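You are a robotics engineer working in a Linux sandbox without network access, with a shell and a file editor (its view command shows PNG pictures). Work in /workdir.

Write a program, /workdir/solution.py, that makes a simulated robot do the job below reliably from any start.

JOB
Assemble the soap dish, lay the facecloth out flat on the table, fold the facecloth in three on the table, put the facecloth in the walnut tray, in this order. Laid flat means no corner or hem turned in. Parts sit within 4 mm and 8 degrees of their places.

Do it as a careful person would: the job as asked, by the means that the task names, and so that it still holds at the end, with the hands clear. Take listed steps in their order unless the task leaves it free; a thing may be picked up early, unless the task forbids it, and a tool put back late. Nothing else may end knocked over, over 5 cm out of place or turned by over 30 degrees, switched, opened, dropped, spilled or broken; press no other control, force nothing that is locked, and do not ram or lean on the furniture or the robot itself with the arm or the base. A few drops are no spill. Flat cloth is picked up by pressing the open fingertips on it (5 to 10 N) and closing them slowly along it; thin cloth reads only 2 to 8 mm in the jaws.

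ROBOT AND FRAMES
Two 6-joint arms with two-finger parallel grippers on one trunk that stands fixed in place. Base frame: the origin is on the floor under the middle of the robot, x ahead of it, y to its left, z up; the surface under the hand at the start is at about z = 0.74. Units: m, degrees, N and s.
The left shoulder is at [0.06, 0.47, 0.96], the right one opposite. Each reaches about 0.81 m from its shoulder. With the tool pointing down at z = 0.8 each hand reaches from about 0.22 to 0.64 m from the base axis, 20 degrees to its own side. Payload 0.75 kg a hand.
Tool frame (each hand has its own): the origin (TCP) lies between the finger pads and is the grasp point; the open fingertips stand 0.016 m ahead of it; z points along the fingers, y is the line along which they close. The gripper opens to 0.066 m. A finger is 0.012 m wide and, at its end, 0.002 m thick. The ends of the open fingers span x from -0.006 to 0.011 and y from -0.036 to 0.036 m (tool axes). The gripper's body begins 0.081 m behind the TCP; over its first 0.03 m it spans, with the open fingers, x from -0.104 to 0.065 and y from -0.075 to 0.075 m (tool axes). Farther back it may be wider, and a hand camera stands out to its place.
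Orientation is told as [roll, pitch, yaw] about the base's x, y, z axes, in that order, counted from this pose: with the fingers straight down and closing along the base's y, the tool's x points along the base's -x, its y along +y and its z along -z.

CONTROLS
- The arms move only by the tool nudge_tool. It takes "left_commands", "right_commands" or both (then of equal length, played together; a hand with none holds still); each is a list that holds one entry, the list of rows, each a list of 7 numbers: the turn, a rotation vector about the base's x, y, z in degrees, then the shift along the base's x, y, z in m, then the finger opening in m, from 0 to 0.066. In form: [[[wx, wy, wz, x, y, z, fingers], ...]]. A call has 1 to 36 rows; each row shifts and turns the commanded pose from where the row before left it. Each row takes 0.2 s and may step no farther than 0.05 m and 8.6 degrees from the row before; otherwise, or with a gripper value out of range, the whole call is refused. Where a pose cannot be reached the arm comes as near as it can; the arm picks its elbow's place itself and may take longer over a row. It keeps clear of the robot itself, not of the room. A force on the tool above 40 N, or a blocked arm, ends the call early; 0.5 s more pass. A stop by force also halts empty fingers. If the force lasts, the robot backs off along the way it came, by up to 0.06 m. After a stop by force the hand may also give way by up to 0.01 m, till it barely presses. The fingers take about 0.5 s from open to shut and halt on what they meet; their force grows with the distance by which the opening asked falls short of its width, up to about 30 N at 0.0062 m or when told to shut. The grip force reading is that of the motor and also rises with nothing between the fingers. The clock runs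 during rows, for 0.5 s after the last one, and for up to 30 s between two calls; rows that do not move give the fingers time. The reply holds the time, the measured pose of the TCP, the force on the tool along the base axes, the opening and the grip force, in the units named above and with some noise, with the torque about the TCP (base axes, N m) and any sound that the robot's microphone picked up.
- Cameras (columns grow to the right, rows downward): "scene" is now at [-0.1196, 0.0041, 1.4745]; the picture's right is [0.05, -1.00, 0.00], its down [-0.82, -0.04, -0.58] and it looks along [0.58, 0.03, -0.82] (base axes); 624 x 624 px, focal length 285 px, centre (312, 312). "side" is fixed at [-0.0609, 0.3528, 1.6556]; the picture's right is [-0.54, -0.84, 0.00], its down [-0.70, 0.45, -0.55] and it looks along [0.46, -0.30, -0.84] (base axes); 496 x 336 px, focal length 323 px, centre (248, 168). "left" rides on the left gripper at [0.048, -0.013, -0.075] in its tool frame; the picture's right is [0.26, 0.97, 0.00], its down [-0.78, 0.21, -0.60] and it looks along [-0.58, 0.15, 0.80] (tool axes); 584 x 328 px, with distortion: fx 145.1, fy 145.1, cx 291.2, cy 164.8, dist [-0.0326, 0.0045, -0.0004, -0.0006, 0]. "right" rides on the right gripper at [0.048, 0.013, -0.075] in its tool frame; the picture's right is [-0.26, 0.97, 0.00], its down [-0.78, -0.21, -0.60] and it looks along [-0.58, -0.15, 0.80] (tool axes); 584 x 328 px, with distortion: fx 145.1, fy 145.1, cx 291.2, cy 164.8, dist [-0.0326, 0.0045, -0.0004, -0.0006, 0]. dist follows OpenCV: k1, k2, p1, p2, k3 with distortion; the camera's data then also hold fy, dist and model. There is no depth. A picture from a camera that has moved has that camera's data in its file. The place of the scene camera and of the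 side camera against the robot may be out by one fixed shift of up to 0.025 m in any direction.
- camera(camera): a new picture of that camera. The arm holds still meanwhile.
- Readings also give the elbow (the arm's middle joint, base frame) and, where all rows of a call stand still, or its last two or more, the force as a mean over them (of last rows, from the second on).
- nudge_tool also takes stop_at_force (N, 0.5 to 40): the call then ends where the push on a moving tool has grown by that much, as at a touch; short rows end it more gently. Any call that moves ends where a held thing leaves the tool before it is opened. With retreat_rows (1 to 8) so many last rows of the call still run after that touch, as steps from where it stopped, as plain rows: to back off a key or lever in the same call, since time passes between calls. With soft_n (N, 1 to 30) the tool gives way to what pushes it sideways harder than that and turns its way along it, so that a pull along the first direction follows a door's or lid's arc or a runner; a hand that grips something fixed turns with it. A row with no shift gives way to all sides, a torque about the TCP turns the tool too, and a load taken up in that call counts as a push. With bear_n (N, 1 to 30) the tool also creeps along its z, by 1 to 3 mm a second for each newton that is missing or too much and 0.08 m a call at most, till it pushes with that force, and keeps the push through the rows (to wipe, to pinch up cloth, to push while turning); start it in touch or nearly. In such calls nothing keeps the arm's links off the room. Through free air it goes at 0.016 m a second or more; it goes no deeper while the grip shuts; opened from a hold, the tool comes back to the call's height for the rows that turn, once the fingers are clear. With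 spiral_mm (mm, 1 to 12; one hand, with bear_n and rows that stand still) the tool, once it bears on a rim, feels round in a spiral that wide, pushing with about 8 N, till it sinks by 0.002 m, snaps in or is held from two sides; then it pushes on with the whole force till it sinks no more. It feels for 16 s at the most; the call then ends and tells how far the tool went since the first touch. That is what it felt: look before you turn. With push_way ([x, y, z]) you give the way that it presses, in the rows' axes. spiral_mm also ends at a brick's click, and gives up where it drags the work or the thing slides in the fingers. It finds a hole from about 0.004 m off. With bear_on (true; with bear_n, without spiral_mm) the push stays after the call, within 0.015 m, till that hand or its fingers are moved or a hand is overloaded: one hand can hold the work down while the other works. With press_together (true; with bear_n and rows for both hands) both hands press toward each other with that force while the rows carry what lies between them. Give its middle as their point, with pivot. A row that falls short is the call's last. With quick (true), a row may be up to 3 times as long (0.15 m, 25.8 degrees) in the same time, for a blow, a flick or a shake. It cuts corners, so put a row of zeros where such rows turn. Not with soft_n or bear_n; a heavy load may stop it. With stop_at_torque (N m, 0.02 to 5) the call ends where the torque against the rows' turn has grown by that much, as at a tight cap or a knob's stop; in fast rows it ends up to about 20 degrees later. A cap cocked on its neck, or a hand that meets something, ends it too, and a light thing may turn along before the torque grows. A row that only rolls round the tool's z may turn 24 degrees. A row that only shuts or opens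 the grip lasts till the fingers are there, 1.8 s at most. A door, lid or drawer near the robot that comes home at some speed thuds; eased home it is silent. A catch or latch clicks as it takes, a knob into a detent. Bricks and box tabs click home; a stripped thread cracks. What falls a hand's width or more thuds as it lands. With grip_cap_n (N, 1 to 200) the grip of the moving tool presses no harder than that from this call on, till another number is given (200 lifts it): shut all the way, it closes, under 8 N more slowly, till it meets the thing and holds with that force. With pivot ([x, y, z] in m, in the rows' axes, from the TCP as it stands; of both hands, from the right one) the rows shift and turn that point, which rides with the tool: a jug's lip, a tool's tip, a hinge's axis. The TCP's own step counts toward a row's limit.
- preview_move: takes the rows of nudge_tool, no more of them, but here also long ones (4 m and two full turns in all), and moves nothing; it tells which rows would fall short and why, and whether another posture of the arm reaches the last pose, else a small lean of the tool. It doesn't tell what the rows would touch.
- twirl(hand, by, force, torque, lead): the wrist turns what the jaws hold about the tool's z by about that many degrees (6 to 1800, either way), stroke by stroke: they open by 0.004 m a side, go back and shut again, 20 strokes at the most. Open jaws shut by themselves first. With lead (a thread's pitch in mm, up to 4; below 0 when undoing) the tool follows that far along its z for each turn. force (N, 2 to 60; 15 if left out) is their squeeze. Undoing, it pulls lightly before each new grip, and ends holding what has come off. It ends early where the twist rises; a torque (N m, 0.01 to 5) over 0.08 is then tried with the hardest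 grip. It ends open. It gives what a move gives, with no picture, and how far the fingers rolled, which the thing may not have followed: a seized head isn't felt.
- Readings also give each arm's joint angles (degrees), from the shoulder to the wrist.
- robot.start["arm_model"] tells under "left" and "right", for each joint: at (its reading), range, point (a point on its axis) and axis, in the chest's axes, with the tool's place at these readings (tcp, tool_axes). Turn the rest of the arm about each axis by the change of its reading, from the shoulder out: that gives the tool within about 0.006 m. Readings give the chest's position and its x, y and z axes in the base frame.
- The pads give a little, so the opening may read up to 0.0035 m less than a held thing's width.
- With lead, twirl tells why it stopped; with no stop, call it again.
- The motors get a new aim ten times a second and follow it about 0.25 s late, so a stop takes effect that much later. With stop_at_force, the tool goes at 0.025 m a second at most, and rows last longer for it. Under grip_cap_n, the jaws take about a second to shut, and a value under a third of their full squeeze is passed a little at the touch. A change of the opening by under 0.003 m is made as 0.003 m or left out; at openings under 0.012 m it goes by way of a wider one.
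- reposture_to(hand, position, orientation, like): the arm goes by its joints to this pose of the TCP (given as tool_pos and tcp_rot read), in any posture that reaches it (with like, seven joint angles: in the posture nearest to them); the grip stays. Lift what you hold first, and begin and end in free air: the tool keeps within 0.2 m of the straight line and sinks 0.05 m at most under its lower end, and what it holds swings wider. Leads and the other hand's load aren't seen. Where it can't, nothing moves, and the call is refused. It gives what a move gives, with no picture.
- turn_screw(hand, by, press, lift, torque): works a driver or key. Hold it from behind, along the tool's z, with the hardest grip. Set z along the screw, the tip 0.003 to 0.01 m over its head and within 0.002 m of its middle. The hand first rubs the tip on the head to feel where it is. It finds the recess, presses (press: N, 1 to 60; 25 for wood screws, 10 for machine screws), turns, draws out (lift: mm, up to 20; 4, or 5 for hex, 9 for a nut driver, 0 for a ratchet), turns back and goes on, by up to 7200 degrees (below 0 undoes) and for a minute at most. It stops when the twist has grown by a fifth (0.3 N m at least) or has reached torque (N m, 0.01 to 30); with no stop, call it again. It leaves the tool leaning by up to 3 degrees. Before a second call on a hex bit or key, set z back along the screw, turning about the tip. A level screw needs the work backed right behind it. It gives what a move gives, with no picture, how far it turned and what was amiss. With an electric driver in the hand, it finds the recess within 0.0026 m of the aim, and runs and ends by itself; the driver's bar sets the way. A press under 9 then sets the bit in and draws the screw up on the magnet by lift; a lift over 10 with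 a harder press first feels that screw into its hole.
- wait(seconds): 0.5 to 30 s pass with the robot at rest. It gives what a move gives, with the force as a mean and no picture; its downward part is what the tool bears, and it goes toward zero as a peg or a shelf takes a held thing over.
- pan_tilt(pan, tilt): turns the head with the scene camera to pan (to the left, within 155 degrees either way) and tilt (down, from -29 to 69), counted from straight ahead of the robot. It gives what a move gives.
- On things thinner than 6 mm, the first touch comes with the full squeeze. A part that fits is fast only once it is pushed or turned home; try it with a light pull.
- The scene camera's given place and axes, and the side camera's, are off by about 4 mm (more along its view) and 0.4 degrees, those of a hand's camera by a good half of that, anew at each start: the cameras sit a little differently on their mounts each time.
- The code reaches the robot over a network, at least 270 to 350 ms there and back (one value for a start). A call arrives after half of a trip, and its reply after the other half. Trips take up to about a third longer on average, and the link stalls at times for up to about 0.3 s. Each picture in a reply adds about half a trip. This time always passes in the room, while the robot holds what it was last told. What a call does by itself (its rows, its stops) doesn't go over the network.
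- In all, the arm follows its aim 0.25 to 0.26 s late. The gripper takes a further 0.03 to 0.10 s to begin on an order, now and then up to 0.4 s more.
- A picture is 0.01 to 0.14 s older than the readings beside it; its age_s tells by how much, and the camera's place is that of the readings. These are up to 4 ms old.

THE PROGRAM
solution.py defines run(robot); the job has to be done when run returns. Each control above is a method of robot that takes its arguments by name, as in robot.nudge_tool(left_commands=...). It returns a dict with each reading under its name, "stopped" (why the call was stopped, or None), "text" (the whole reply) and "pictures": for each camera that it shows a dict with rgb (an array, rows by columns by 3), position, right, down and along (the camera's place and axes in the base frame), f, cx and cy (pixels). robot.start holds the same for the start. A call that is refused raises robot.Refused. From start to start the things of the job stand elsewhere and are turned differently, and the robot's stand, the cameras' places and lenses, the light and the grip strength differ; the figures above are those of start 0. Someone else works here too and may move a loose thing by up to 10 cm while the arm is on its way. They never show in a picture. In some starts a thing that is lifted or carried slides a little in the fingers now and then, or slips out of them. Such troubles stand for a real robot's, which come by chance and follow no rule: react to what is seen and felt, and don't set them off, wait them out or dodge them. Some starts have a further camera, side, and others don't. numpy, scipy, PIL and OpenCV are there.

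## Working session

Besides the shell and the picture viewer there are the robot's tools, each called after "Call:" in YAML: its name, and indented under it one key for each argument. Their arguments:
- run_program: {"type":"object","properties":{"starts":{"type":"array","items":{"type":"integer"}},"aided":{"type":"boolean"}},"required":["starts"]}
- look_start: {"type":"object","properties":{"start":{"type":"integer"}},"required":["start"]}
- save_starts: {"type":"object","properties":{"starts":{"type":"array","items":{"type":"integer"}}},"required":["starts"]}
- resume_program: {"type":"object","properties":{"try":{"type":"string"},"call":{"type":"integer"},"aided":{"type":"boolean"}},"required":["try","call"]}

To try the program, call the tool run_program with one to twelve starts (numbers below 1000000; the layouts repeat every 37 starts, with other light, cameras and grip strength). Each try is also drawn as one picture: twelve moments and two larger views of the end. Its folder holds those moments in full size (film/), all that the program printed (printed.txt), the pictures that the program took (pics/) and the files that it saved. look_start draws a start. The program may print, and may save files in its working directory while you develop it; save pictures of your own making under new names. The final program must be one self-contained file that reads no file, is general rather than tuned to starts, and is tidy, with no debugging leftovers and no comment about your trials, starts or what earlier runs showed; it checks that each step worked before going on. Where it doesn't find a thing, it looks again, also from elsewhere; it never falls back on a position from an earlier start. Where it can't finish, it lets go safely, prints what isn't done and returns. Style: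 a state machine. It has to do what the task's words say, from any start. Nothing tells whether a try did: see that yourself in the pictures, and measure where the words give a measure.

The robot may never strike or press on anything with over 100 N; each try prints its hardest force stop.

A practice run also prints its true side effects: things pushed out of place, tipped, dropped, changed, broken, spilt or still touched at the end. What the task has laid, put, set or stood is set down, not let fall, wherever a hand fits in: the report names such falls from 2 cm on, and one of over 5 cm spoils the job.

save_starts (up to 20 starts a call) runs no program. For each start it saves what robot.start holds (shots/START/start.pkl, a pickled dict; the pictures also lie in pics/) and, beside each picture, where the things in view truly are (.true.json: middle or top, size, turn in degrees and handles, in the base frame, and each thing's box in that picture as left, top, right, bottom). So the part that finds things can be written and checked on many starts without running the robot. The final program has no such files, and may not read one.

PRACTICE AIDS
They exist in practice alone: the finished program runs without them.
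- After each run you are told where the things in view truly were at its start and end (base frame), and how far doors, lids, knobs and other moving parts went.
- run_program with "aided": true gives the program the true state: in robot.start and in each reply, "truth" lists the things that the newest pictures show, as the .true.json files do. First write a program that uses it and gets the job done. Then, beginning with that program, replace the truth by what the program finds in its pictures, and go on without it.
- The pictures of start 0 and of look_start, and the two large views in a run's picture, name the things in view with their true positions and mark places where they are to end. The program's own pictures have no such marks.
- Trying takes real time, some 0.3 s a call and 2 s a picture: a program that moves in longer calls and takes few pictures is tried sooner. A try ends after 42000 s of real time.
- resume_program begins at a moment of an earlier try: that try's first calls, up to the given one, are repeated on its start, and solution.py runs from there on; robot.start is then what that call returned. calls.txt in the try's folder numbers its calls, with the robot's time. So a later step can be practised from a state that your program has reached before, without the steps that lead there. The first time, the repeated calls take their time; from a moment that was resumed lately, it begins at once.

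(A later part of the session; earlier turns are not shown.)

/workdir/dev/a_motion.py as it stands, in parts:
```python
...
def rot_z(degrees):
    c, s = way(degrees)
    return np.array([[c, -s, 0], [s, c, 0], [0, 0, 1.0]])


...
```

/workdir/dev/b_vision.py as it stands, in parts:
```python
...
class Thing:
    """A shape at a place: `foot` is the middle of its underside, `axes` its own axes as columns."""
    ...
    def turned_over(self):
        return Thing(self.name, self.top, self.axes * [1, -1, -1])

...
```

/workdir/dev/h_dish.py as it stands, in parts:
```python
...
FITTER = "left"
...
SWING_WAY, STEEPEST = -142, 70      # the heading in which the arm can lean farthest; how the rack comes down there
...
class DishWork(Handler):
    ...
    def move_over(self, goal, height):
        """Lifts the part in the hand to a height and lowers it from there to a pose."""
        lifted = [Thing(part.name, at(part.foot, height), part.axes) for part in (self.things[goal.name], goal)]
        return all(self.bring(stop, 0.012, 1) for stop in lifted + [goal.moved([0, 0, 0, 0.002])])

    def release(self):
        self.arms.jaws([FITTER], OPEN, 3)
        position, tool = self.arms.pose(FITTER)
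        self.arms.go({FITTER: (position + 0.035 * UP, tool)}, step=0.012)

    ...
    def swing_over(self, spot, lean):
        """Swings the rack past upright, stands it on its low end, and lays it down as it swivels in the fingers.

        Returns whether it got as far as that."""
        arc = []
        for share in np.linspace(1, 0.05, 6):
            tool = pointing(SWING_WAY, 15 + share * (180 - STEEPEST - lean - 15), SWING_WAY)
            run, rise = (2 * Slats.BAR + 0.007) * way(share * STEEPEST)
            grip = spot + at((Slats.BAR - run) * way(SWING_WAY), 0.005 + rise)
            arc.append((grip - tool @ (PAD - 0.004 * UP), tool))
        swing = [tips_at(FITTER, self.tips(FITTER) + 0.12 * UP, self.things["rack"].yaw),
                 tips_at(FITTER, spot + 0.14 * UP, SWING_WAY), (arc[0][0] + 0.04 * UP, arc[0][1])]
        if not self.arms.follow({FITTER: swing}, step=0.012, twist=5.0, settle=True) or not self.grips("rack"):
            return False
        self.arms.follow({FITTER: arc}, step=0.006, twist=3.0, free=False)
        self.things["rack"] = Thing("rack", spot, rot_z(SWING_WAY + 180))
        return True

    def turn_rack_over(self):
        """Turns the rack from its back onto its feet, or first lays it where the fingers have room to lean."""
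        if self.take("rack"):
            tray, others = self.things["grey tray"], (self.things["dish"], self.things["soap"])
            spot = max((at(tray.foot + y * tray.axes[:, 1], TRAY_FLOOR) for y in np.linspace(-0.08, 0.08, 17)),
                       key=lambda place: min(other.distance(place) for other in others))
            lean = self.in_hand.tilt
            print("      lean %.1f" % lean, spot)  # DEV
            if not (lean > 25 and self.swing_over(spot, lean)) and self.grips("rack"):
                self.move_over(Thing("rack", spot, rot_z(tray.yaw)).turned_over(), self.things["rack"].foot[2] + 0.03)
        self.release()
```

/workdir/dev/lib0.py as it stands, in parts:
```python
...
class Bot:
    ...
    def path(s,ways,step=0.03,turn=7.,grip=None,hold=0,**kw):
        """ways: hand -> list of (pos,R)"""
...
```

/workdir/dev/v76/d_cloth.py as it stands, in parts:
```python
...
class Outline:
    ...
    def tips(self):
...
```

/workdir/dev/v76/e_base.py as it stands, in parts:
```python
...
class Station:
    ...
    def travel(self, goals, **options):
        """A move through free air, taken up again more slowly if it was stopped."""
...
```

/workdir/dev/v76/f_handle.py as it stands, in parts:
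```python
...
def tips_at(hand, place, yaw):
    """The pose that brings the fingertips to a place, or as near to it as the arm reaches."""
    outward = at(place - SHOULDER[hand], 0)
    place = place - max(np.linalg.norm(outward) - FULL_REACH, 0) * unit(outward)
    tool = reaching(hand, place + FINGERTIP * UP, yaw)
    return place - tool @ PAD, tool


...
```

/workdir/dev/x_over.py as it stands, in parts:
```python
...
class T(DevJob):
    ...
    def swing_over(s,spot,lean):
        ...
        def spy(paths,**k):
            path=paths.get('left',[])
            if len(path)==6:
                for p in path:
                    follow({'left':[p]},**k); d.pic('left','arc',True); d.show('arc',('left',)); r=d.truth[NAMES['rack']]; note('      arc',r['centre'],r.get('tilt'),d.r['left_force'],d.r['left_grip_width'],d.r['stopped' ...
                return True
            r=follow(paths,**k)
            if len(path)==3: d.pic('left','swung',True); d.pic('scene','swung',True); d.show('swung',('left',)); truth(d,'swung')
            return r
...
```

```bash
cd /workdir && cat dev/c_eyes.py; cat dev/d_cloth.py; cat dev/g_spread.py
```

```text
from b_vision import *  # JOIN

# ---------------------------------------------------------------- the cameras and the arms' errors

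PARTS = ("dish", "rack", "soap")
TRAYS = ("grey tray", "walnut tray")
TRAY_FLOOR = TABLE + 0.006
LEAST_SCORE = {"dish": 0.92, "rack": 0.72, "soap": 0.72}    # any lit patch between shadows is somewhat like the dish
ASIDE = {h: (SHOULDER[h] + [0.2, side * 0.22, 0.09], pointing(side * 20)) for h, side in SIGN.items()}
JOINT_SPREAD = [1.5, 0.8, 1.0, 3.0, 2.0, 3.0]
MOUNT_SPREAD = {"scene": [0.015] * 3 + [0.4] * 3, "left": [0.0004] * 3 + [0.23] * 3, "right": [0.0004] * 3 + [0.23] * 3}


def viewpoint(hand, target, distance, yaw, lean=0.0, toward=180.0):
    """A pose from which the hand's camera sees `target` clear of the fingers, as near as the arm gets."""
    for _ in range(40):
        tool = pointing(yaw, lean, toward)
        position = target - tool @ [0.048 - 0.1 * distance, 0.0, distance - 0.075]
        if reachable(hand, position, tool):
            break
        outward = lean * way(toward) + 3 * way(heading(target - SHOULDER[hand]))
        lean, toward = np.linalg.norm(outward), heading(outward)
    return position, tool


def camera_pose(view, mounts, offsets):
    eye, axes = mounts[view.camera]
    if view.camera not in HANDS:
        return eye, axes
    position, tool = forward(view.camera, view.joints + offsets[view.camera])[:2]
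    return position + tool @ eye, axes @ tool.T


def nudged(pose, by):
    return pose[0] + by[:3], pose[1] @ turn(by[3:])


class Eyes:
    """Takes pictures and gives each the place that its camera truly had."""

    def __init__(self, arms):
        self.arms = arms
        views = {camera: View(arms.robot.start["pictures"][camera]) for camera in MOUNT_SPREAD}
        self.mounts = {"scene": (views["scene"].eye, views["scene"].axes)}
        self.given_mounts = {}
        for hand in HANDS:
            position, tool = arms.pose(hand)
            self.given_mounts[hand] = self.mounts[hand] = ((views[hand].eye - position) @ tool, views[hand].axes @ tool)

    def look(self, camera):
        return self.view(camera, self.arms.robot.camera(camera=camera)["pictures"][camera])

    def view(self, camera, picture):
        view = View(picture)
        view.camera = camera
        if camera in HANDS:
            eye, axes = self.given_mounts[camera]
            tool = view.axes.T @ axes
            view.joints = inverse(camera, view.eye - tool @ eye, tool)
            view.hide_fingers()
        view.eye, view.axes = camera_pose(view, self.mounts, self.arms.offsets)
        return view

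    def measure_mount(self, hand, views):
        """Finds a hand camera's true place on its tool from where it sees the open fingertips."""
        eye, axes = self.given_mounts[hand]
        tips = Thing("fingertips", np.zeros(3), np.eye(3))
        bare = [copy.copy(view) for view in views]
        for view in bare:
            view.clear = np.ones_like(view.clear)
        shift, _, shares = fit(lambda x: [(v, eye + x, axes, tips) for v in bare], [0.003] * 3, (12, 8, 5, 3, 2))
        self.mount_dev = (shift, shares)  # DEV
        if max(shares) > 0.5:
            self.mounts[hand] = (eye + shift, axes)

    def calibrate(self, views, things):
        """Finds the errors of both arms and of the scene camera with which all pictures show the same things.

        Returns the things where they truly are, and how much outline was met by each camera and of each thing."""
        for hand in HANDS:
            self.measure_mount(hand, [view for view in views if view.camera == hand])
        seen = []
        for view in views:
            view.eye, view.axes = camera_pose(view, self.mounts, self.arms.offsets)
            for thing in filter(view.shows, things.values()):
                found = find(view, thing.name, thing.foot, 0.08)
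                if found:
                    found = found.moved([0, 0, 180 * (found.axes[:, 0] @ thing.axes[:, 0] < 0)])
                    share, _, edges = refine_from_afar(view, found)
                    if share > 0.35:
                        seen.append((view, thing.name, edges))
        spread = np.r_[JOINT_SPREAD * 2, np.ravel(list(MOUNT_SPREAD.values())), [0.05, 0.05, 10.0] * len(things),
                       ([0.0003] * 3 + [0.06] * 3) * len(views)]

        def unpack(x):
            joints, mounts, moves, plays = np.split(x, np.cumsum([12, 18, 3 * len(things)]))
            return ({c: nudged(self.mounts[c], by) for c, by in zip(MOUNT_SPREAD, mounts.reshape(-1, 6))},
                    dict(zip(HANDS, joints.reshape(-1, 6))),
                    {n: things[n].moved(by) for n, by in zip(things, moves.reshape(-1, 3))}, plays.reshape(-1, 6))

        def model(x):
            mounts, offsets, placed, plays = unpack(x)
            poses = {view: nudged(camera_pose(view, mounts, offsets), play) for view, play in zip(views, plays)}
            return [(view, *poses[view], placed[name]) for view, name, _ in seen]

        met = dict.fromkeys([*MOUNT_SPREAD, *things], 0.0)
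        if not seen:
            return things, met
        numbers, _, shares = fit(model, spread, (3, 2), [edges for _, _, edges in seen])
        self.mounts, self.arms.offsets, placed, _ = unpack(numbers)
        self.shares = [(views.index(v), n[:4], round(s, 2)) for (v, n, _), s in zip(seen, shares)]  # DEV
        for (view, name, _), share in zip(seen, shares):
            met[view.camera] += share
            met[name] += share * (view.camera in HANDS)
        return placed, met


def refine_from_afar(view, thing):
    """Fits a thing to a picture whose camera may not be quite where it is thought to be."""
    tilts = [0.008, 4.0, 4.0] if view.camera in HANDS else [0.012, 0.4, 0.4]
    return refine(view, thing, [0.01, 0.01, 4.0] + tilts, (8, 6, 4, 2))


def find(view, name, centre, reach, foot_z=TRAY_FLOOR, sure=False):
    """Roughly where a picture shows a thing, judged by its colours and by its outline, or None."""
    if name in TRAYS:
        likeness, thing = search_tray(view, name, centre, reach)
        return thing if likeness > 0.4 else None
    scores = {}
    for _ in range(3):
        likeness, thing = search(view.without(*scores), name, foot_z, centre, reach)
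        if thing is None:
            break
        scores[thing] = likeness + 0.5 * refine_from_afar(view, thing)[0]
        if scores[thing] > 1:
            return thing
    best = max(scores, key=scores.get, default=None)
    return best if best and not sure and scores[best] > LEAST_SCORE[name] else None
from c_eyes import *  # JOIN

# ---------------------------------------------------------------- the cloth in a picture

LONG, SHORT = 0.32, 0.28
CLOTH_TOP = TABLE + 0.003


def cross(a, b):
    return a[..., 0] * b[..., 1] - a[..., 1] * b[..., 0]


def between(a, b, share):
    return a + share * (b - a)


class Tip:
    """A point of the cloth's outline where it turns: its place, its angle and the heading into the cloth."""

    def __init__(self, place, angle, inward, blunt=0.0, thickness=0.0):
        self.place, self.angle, self.inward, self.blunt, self.thickness = place, angle, inward, blunt, thickness

    def moved_to(self, place):
        return Tip(place, self.angle, self.inward, self.blunt, self.thickness)

    def doubt(self):
        """Under 1 for what looks like a flat corner of the cloth."""
        return ((self.angle - 92) / 14) ** 2 + (max(self.blunt - 0.004, 0) / 0.003) ** 2


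class Outline:
    """The cloth's outline on a level, as points STEP apart that run round it against the clock."""
    STEP = 0.002

    def __init__(self, view, points):
        self.view = view
        if cross(points, np.roll(points, -1, 0)).sum() < 0:
            points = points[::-1]
        points = np.vstack([points, points[:1]])
        run = np.r_[0, np.cumsum(np.linalg.norm(np.diff(points, axis=0), axis=1))]
        self.points = np.stack([np.interp(np.arange(0, run[-1], self.STEP), run, p) for p in points.T], 1)
        self.area = cross(self.points, np.roll(self.points, -1, 0)).sum() / 2

    def stretch(self, first, last):
        return self.points[np.arange(first, last + 1) % len(self.points)]

    def tips(self):
        ahead, back = (np.roll(self.points, k, 0) - self.points for k in (-12, 12))
        angles = np.degrees(np.arctan2(cross(ahead, back), (ahead * back).sum(1))) % 360
        tips = []
        for i in np.flatnonzero((angles == ndimage.minimum_filter1d(angles, 21, mode="wrap")) & (angles < 150)):
            lines = []
            for side in (self.stretch(i + 3, i + 17), self.stretch(i - 17, i - 3)):
                along = np.linalg.svd(side - side.mean(0))[2][0]
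                lines.append((side.mean(0), along * np.sign(along @ (side.mean(0) - self.points[i]))))
            (p, u), (q, v) = lines
            angle = np.degrees(np.arctan2(cross(u, v), u @ v)) % 360
            meet = p + u * cross(q - p, v) / max(cross(u, v), 0.1)
            blunt = np.linalg.norm(self.stretch(i - 5, i + 5) - meet, axis=1).min()
            place = meet if blunt < 0.006 else self.points[i]
            tips.append(Tip(place, angle, heading(u) + angle / 2, blunt))
        return tips

    def rectangle(self, along):
        """Its four sharpest tips, if it fills them: near left, far left, far right, near right along a heading."""
        tips = sorted(sorted(self.tips(), key=Tip.doubt)[:4], key=lambda t: (along - t.inward) % 360)
        if len(tips) < 4:
            return None
        corners = np.array([t.place for t in tips])
        spanned = cross(corners[2] - corners[0], corners[1] - corners[3]) / 2
        return tips if abs(self.area / max(spanned, 1e-6) - 1) < 0.08 else None

    def unevenness(self, corners):
        """The strongest light or shade between four corners, as a ridge or a rolled hem makes it."""
        near_left, far_left, far_right, near_right = (tip.place for tip in corners)
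        u, w = (share[..., None] for share in np.meshgrid(*[np.linspace(0.05, 0.95, 64)] * 2))
        places = between(between(near_left, far_left, u), between(near_right, far_right, u), w)
        light = self.view.sample(self.view.shades, self.view.pixels(np.dstack([places, CLOTH_TOP + 0 * u])))[..., 0]
        terms = np.dstack([u**i * w**j for i in range(3) for j in range(3 - i)])
        trend = terms @ np.linalg.lstsq(terms.reshape(-1, 6), light.ravel(), rcond=None)[0]
        return np.abs(cv2.GaussianBlur(light - trend, (0, 0), 1.5)).max()

    def flaw(self, corners):
        """Under 1 if the cloth lies flat between these corners. A rolled far hem looks shorter, wider and shaded."""
        left, far, right, near = sides(corners)
        return max((LONG + 0.003 - min(left, right)) / 0.005, (max(left, right) - LONG) / 0.02,
                   (SHORT - 0.005 - min(far, near)) / 0.008, (max(far, near) - SHORT + 0.001) / 0.004,
                   max(tip.doubt() for tip in corners) / 1.5, (self.unevenness(corners) - 0.05) / 0.04)

    def strip(self):
        """The middles of both ends of the smallest box round it, and that box's length and width."""
        a, b, c, d = cv2.boxPoints(cv2.minAreaRect(np.float32(self.points * 1000))).astype(float) / 1000
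        ends = max(((a + b) / 2, (c + d) / 2), ((b + c) / 2, (d + a) / 2), key=lambda e: np.linalg.norm(e[0] - e[1]))
        return ends, *sorted((np.linalg.norm(a - b), np.linalg.norm(b - c)), reverse=True)

    def folded_in_three(self, slack=0.0):
        _, length, width = self.strip()
        return (abs(length - SHORT - 0.005) < 0.022 + slack and 0.3 * LONG < width < 0.42 * LONG + slack
                and self.area > (0.85 - 2 * slack) * length * width)


def sides(tips):
    """The lengths of a rectangle's left, far, right and near side."""
    corners = np.array([t.place for t in tips])
    return np.linalg.norm(np.roll(corners, -1, 0) - corners, axis=1)


def greenness(view):
    """Near 0 on the table and on blue, under 0.2 on grey or white, but about 0.6 on the cloth."""
    light = cv2.GaussianBlur(view.rgb, (0, 0), 0.5) / np.exp(view.wood @ np.linalg.inv(MIX)).astype(np.float32)
    red, green, blue = np.moveaxis(light, -1, 0)
    return (green - red) / np.maximum(green, 0.2) * (blue < 2.1 * green)


def find_cloth(view, z=CLOTH_TOP):
    """The Outline of the largest patch of the cloth's colour on the table, or None."""
    green = greenness(view)
    x, y, _ = view.on_level(np.indices(green.shape)[::-1].reshape(2, -1).T, z).T.reshape(3, *green.shape)
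    labels, count = ndimage.label((green > 0.38) & (x > 0.1) & (x < FARTHEST + 0.1) & (np.abs(y) < 0.8))
    sizes = np.bincount(labels.ravel())[1:]
    if not count or sizes.max() < 200:
        return None
    near = cv2.dilate(np.uint8(labels == 1 + np.argmax(sizes)), np.ones((7, 7), np.uint8))
    fine = cv2.resize(green * near, None, fx=4, fy=4, interpolation=cv2.INTER_CUBIC) > 0.25
    cells = max(cv2.findContours(np.uint8(fine), cv2.RETR_EXTERNAL, cv2.CHAIN_APPROX_NONE)[0], key=len)[:, 0]
    pixels = ndimage.gaussian_filter1d((cells + 0.5) / 4 - 0.5, 2.0, axis=0, mode="wrap")
    return Outline(view, view.on_level(pixels, z)[:, :2])


def find_leaflet(view):
    """The places on the table that the white leaflet at the back stands on or hides."""
    plan = Plan((0.7, 0.0), 0.7, 0.01)
    light, red, yellow = np.moveaxis(view.sample(view.shades, plan.pixels(view, TABLE)) - view.wood, -1, 0)
    grid = plan.grid()
    white = (light > -0.15) & (yellow < -0.3) & (red > -0.7)
    labels, count = ndimage.label(white & (np.abs(grid[..., 0] - 0.75) < 0.2))
    sizes = np.bincount(labels.ravel())[1:]
    return grid[np.isin(labels, 1 + np.flatnonzero(sizes > 30))] if count else np.zeros((0, 2))
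from f_handle import *  # JOIN

# ---------------------------------------------------------------- working the cloth

LOW = TABLE + 0.012
DRAG_HEIGHT = TABLE + 0.025
CLOTH_REACH = 0.68
DISH_BERTH = 0.12               # how far a dragged corner keeps from the dish, so that the cloth clears the soap
STRIP_THICKNESS, HANG = 0.012, SHORT - 0.025
LAYING = [(-0.131, -0.007, 0.29), (-0.131, -0.007, 0.243), (-0.049, -0.003, 0.198), (0.009, 0.0, 0.148),
          (0.057, 0.002, 0.096), (0.089, 0.003, 0.048), (0.104, 0.004, 0.02)]   # from the middle of the tray's floor
BRUSH = 0.07                    # how far the hanging hem is drawn over the table, so that it trails
INSET = 0.013                   # how far inside the cloth's side the fingers hold a corner
FLOP = 0.042                    # how far ahead of the fingers a carried corner comes to lie


class ClothWork(Handler):
    """Drags, spreads, folds and stows the cloth."""
    thin_grips = 0
    slipped = False             # whether the folded cloth left the fingers before it was laid down

    def look_at_cloth(self, z=CLOTH_TOP):
        """The cloth's outline, from the hands' cameras if the scene camera doesn't show it, or None."""
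        self.travel(ASIDE)
        scene = self.eyes.look("scene")
        self.leaflet = find_leaflet(scene)
        for name in TRAYS:
            self.track(scene, name)
        outline = find_cloth(scene, z)
        for hand in HANDS:
            if outline is None:
                self.travel({hand: viewpoint(hand, at((MIDDLE, 0.25 * SIGN[hand]), TABLE), 0.3, 0, 15)})
                outline = find_cloth(self.eyes.look(hand), z)
                self.travel(ASIDE)
        return outline

    def best_pair(self, outline, avoid):
        """The two tips that most likely are neighbouring corners which the hands can take: (cost, tips by hand)."""
        tips = [t for t in outline.tips() if t.doubt() < 6]
        costs = {(h, t): self.pinch_pose(h, t)[0] for h in HANDS for t in tips}
        best = (np.inf, None)
        for left in tips:
            for right in tips:
                line = left.place - right.place
                span = np.linalg.norm(line)
                if 0.17 < span < LONG + 0.02 and abs(wrap(heading(line) - 90)) < 110:
                    cost = left.doubt() + right.doubt() + 0.5 * (costs["left", left] + costs["right", right])
                    cost += max(SHORT - 0.02 - span, 0) / 0.02 + abs(wrap(heading(line) - 90)) / 90
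                    cost += (span > SHORT + 0.015) * (6.0 if outline.area > 0.88 * LONG * SHORT else 2.0)
                    cost += abs(abs(wrap(left.inward - right.inward)) - 90) / 30
                    cost += 3.0 * all(np.linalg.norm(t.place - avoid, axis=1).min() < 0.08 for t in (left, right))
                    if cost < best[0]:
                        best = (cost, {"left": left, "right": right})
        return best

    def best_drag(self, outline, place):
        """The tip, the hand and the path by which the cloth is best drawn open toward a corner of its place."""
        best = (np.inf, None)
        for tip in outline.tips():
            for hand in HANDS:
                cost = min(tip.doubt(), 6) + 0.5 * self.pinch_pose(hand, tip)[0]
                for corner in between(place, place.mean(0), 0.15):
                    path = [tip.place, corner]
                    via = between(place[1], place[2], 0.3) + 0.08 * unit(place[0] - place[1])
                    passes_tray = self.things["grey tray"].distance(np.linspace(*path, 20)).min() < 0.12
                    if passes_tray and tip.place[1] > via[1] > corner[1]:
                        path.insert(1, via)
                    places = np.vstack([np.linspace(a, b, 12)[1:] for a, b in zip(path, path[1:])])
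                    within = np.linalg.norm(places - SHOULDER[hand][:2], axis=1) < CLOTH_REACH
                    places = places[:np.argmin(np.r_[within, False])]
                    run = np.linalg.norm(places[-1] - tip.place) if len(places) else 0.0
                    if run > 0.05:
                        total = cost + (wrap(heading(places[0] - tip.place) - tip.inward - 180) / 45) ** 2 - 6 * run
                        total += 100 * np.maximum(DISH_BERTH - self.things["dish"].distance(places), 0).mean()
                        if total < best[0]:
                            best = (total, (hand, tip, places))
        return best[1]

    def drag(self, hand, tip, places):
        start, yaw = self.tips(hand), yaw_of(self.arms.tool(hand))
        spin = np.clip(wrap(heading(places[-1] - places[max(len(places) - 4, 0)]) - tip.inward - 180), -45, 45)
        stops = [(at(start, self.height_over(start)), yaw)]
        stops += [(at(p, self.height_over(p)), yaw + spin * k / len(places)) for k, p in enumerate(places) if k % 2]
        self.carry({hand: stops + [(at(places[-1], LOW), yaw + spin)]})

    def hang_out(self, hand):
        """Lifts what the hand holds till the cloth hangs, and lays it down slantwise across its place."""
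        place, start, yaw = self.choose_place(), self.tips(hand), yaw_of(self.arms.tool(hand))
        first, last = between(place[[1, 3] if hand == "left" else [2, 0]], place.mean(0), 0.2)
        stops = [(start, 0.3), (first, 0.4), (between(first, last, 0.2), 0.3), (last, 0.04), (last, LOW - TABLE)]
        self.carry({hand: [(at(xy, TABLE + z), yaw * (k == 0)) for k, (xy, z) in enumerate(stops)]})

    def grab(self, outline):
        """Takes a heap as near its middle as the fingers fit; the hand that holds it, or None."""
        grid = Plan(outline.points.mean(0), 0.15, 0.01).grid().reshape(-1, 2)
        depths = [cv2.pointPolygonTest(np.float32(outline.points), tuple(spot), True) for spot in grid]
        for spot in grid[np.argsort(depths)[:-60:-1]]:
            hand = "left" if spot[1] > 0 else "right"
            for yaw in (0, 45, -45, 90):
                position, tool = tips_at(hand, at(spot, self.floor(spot) + 0.003), yaw)
                if lean_of(tool) < 40 and self.fits(position, tool, 0.05):
                    self.travel({hand: (position + 0.12 * UP, tool)}, jaw=0.05)
                    self.arms.go({hand: (position + 0.02 * UP, tool)}, step=0.012, free=False, stop_at_force=15)
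                    return hand if self.press_and_close([hand], 0.05) else None
        return None

    def loosen(self, outline, hang):
        """Opens the cloth further with one hand, by dragging it or by letting it hang."""
        drag = self.best_drag(outline, self.choose_place()) if self.misses < 2 else None
        print("   drag", drag and (drag[0], drag[1].place, drag[2][-1]), hang)  # DEV
        if drag is None:
            self.misses = 0
            hand = self.grab(find_cloth(outline.view, TABLE + 0.025) or outline)
            if hand:
                self.hang_out(hand)
        else:
            hand, tip, places = drag
            held = self.pinch({hand: tip})
            if held and hang:
                self.hang_out(hand)
            elif held:
                self.drag(hand, tip, places)
        self.let_go(HANDS)

    def height_over(self, place):
        """How high the fingertips pass over a place when they drag the cloth."""
        if self.things["grey tray"].distance(place) < 0.04:
            return TABLE + 0.08
        return DRAG_HEIGHT + 0.025 * (self.things["walnut tray"].distance(place) < 0.03)

    def spread(self, tips):
        """Lifts the cloth by two corners, lets it hang and lays it down toward the robot. Returns where they lie."""
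        line = tips["left"].place - tips["right"].place
        width = LONG if np.linalg.norm(line) > SHORT + 0.015 else SHORT
        place = self.choose_place(width)
        if self.pinch(tips):
            along, across = unit(place[1] - place[0]), heading(place[0] - place[3])
            near = between(place[0], place[3], 0.5)
            if way(tips["left"].inward) @ way(heading(line) - 90) < 0:
                near = near + 0.025 * along
            middle = between(tips["left"].place, tips["right"].place, 0.5)
            yaws = {h: yaw_of(self.arms.tool(h)) for h in HANDS}
            hang = LONG + SHORT - width - 0.02

            def stops(centre, z, share=1.0):
                spin = share * wrap(across - heading(line))
                half = between(np.linalg.norm(line) - 0.03, width - 0.03, share) / 2 * way(heading(line) + spin)
                return {h: (at(centre + SIGN[h] * half, z), np.clip(yaws[h] + spin, -75, 75)) for h in HANDS}

            brush = np.clip(self.leaflet_room(place[1:3]).min() - 0.03, 0.02, BRUSH)
            top = near + (hang + brush) * along
            rise = [stops(middle, TABLE + 0.06, 0.0)]
            rise += [stops(between(middle, top, k), TABLE + between(0.06, hang + 0.04, k), k)
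                     for k in (0.33, 0.67, 1.0)]
            fall = [stops(top, TABLE + hang + 0.015), stops(near + (hang - 0.01) * along, TABLE + hang - 0.02),
                    stops(near + 0.06 * along, TABLE + 0.045), stops(near + 0.025 * along, LOW)]
            for leg in (rise, fall):
                if any(map(self.holds, HANDS)):
                    self.carry({h: [stop[h] for stop in leg] for h in HANDS})
        self.let_go(HANDS)
        return place[[0, 3]]

    def fold(self, taken, opposite, share, floor):
        """Carries a left and a right corner a share of the way to the opposite ones and lays them on a floor."""
        if self.pinch(dict(zip(HANDS, taken))):
            goals = [between(start.place, end.place, share) for start, end in zip(taken, opposite)]
            paths = {}
            for hand, tip, goal, other in zip(HANDS, taken, goals, goals[::-1]):
                start, yaw = self.tips(hand)[:2], yaw_of(self.arms.tool(hand))
                end = goal + INSET * unit(other - goal) - FLOP * unit(goal - tip.place)
                paths[hand] = [(at(between(start, end, part), floor + z), yaw)
                               for part, z in ((0.1, 0.035), (0.5, 0.08), (0.8, 0.04), (1.0, 0.012))]
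            self.carry({h: path[:-1] for h, path in paths.items()}, step=0.02)
            self.carry({h: path[-1:] for h, path in paths.items()}, step=0.012)
        self.let_go(HANDS)

    def stow(self, ends):
        """Takes the folded cloth by one end, lets it hang and lays it along the walnut tray, the same side up.

        If the tray leaves the fingers no room, it draws the cloth away from it instead. False if it can do neither."""
        tips = [Tip(head, 180, heading(tail - head), thickness=STRIP_THICKNESS) for head, tail in (ends, ends[::-1])]
        tips.sort(key=lambda tip: abs(wrap(tip.inward - 135)))
        near_tray = self.things["walnut tray"].distance(between(*ends, 0.5)) < 0.05
        for head in tips if near_tray else tips[:1]:
            if self.pinch_pose("right", head)[1] is not None:
                if self.pinch({"right": head}) and self.has_all_layers():
                    self.slipped = not self.lift_and_lay(head)
                self.let_go(["right"])
                return True
        if near_tray or self.pinch_pose("left", tips[1])[1] is None:
            return False
        if self.pinch({"left": tips[1]}):
            start, yaw = self.tips("left")[:2], yaw_of(self.arms.tool("left"))
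            away = [(at(start - run * way(tips[1].inward), LOW + 0.005), yaw) for run in (0.005, 0.04)]
            self.carry({"left": away}, step=0.01)
        self.let_go(["left"])
        return True

    def has_all_layers(self):
        """Whether the right hand's grip is as thick as the folded cloth; after each thin one it asks for less."""
        enough = self.arms.width("right") > 0.008 - 0.0012 * self.thin_grips
        self.thin_grips += not enough
        return enough

    def lift_and_lay(self, head):
        start, yaw = self.tips("right"), yaw_of(self.arms.tool("right"))
        above = start[:2] + 0.75 * HANG * way(head.inward)
        rise = [(at(xy, TABLE + z), yaw) for xy, z in ((start, 0.05), (above, 0.9 * HANG), (above, HANG + 0.06))]
        return self.carry({"right": rise}, step=0.02) and self.lay_in_tray(yaw - head.inward)

    def lay_in_tray(self, skew):
        """skew: the yaw of the hand less the heading in which the strip lay from it."""
        for _ in range(3):
            tray, yaw = self.things["walnut tray"], yaw_of(self.arms.tool("right"))
            over, *down = [(at(tray.foot, TRAY_FLOOR) + rot_z(tray.yaw) @ stop, wrap(tray.yaw + 180 + skew))
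                           for stop in LAYING]
            halfway = (between(self.tips("right"), over[0], 0.5), between(yaw, over[1], 0.5))
            if not self.carry({"right": [halfway, over]}, step=0.02, twist=5.0):
                return False
            if not self.track(self.eyes.look("scene"), "walnut tray"):
                break
        return self.carry({"right": down}, step=0.015)
```

```bash
cd /workdir && python3 - <<'E'
p='dev/h_dish.py'; s=open(p).read()
s=s.replace('''        swing = [tips_at(FITTER, self.tips(FITTER) + 0.12 * UP, self.things["rack"].yaw),
                 tips_at(FITTER, spot + 0.14 * UP, SWING_WAY), (arc[0][0] + 0.04 * UP, arc[0][1])]
''','''        swing = [tips_at(FITTER, self.tips(FITTER) + 0.12 * UP, self.things["rack"].yaw),
                 *(tips_at(FITTER, spot + 0.14 * UP, yaw) for yaw in (SWING_WAY / 2, SWING_WAY)),
                 (arc[0][0] + 0.04 * UP, arc[0][1])]
''')
s=s.replace('''                self.move_over(Thing("rack", spot, rot_z(tray.yaw)).turned_over(), self.things["rack"].foot[2] + 0.03)
        self.release()''','''                self.move_over(Thing("rack", spot, rot_z(tray.yaw)).turned_over(), self.things["rack"].foot[2] + 0.03)
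        self.release()
        self.travel({FITTER: tips_at(FITTER, self.tips(FITTER) + 0.04 * UP, 0)})     # unwinds the wrist''')
open(p,'w').write(s)
p='dev/x_over.py'; s=open(p).read()
s=s.replace("if len(path)==3:","if len(path)==4:")
open(p,'w').write(s)
E
cp dev/x_over.py solution.py; python3 -c "
import sys; sys.path.insert(0,'dev'); import exp"
```

```text
(no output)
```

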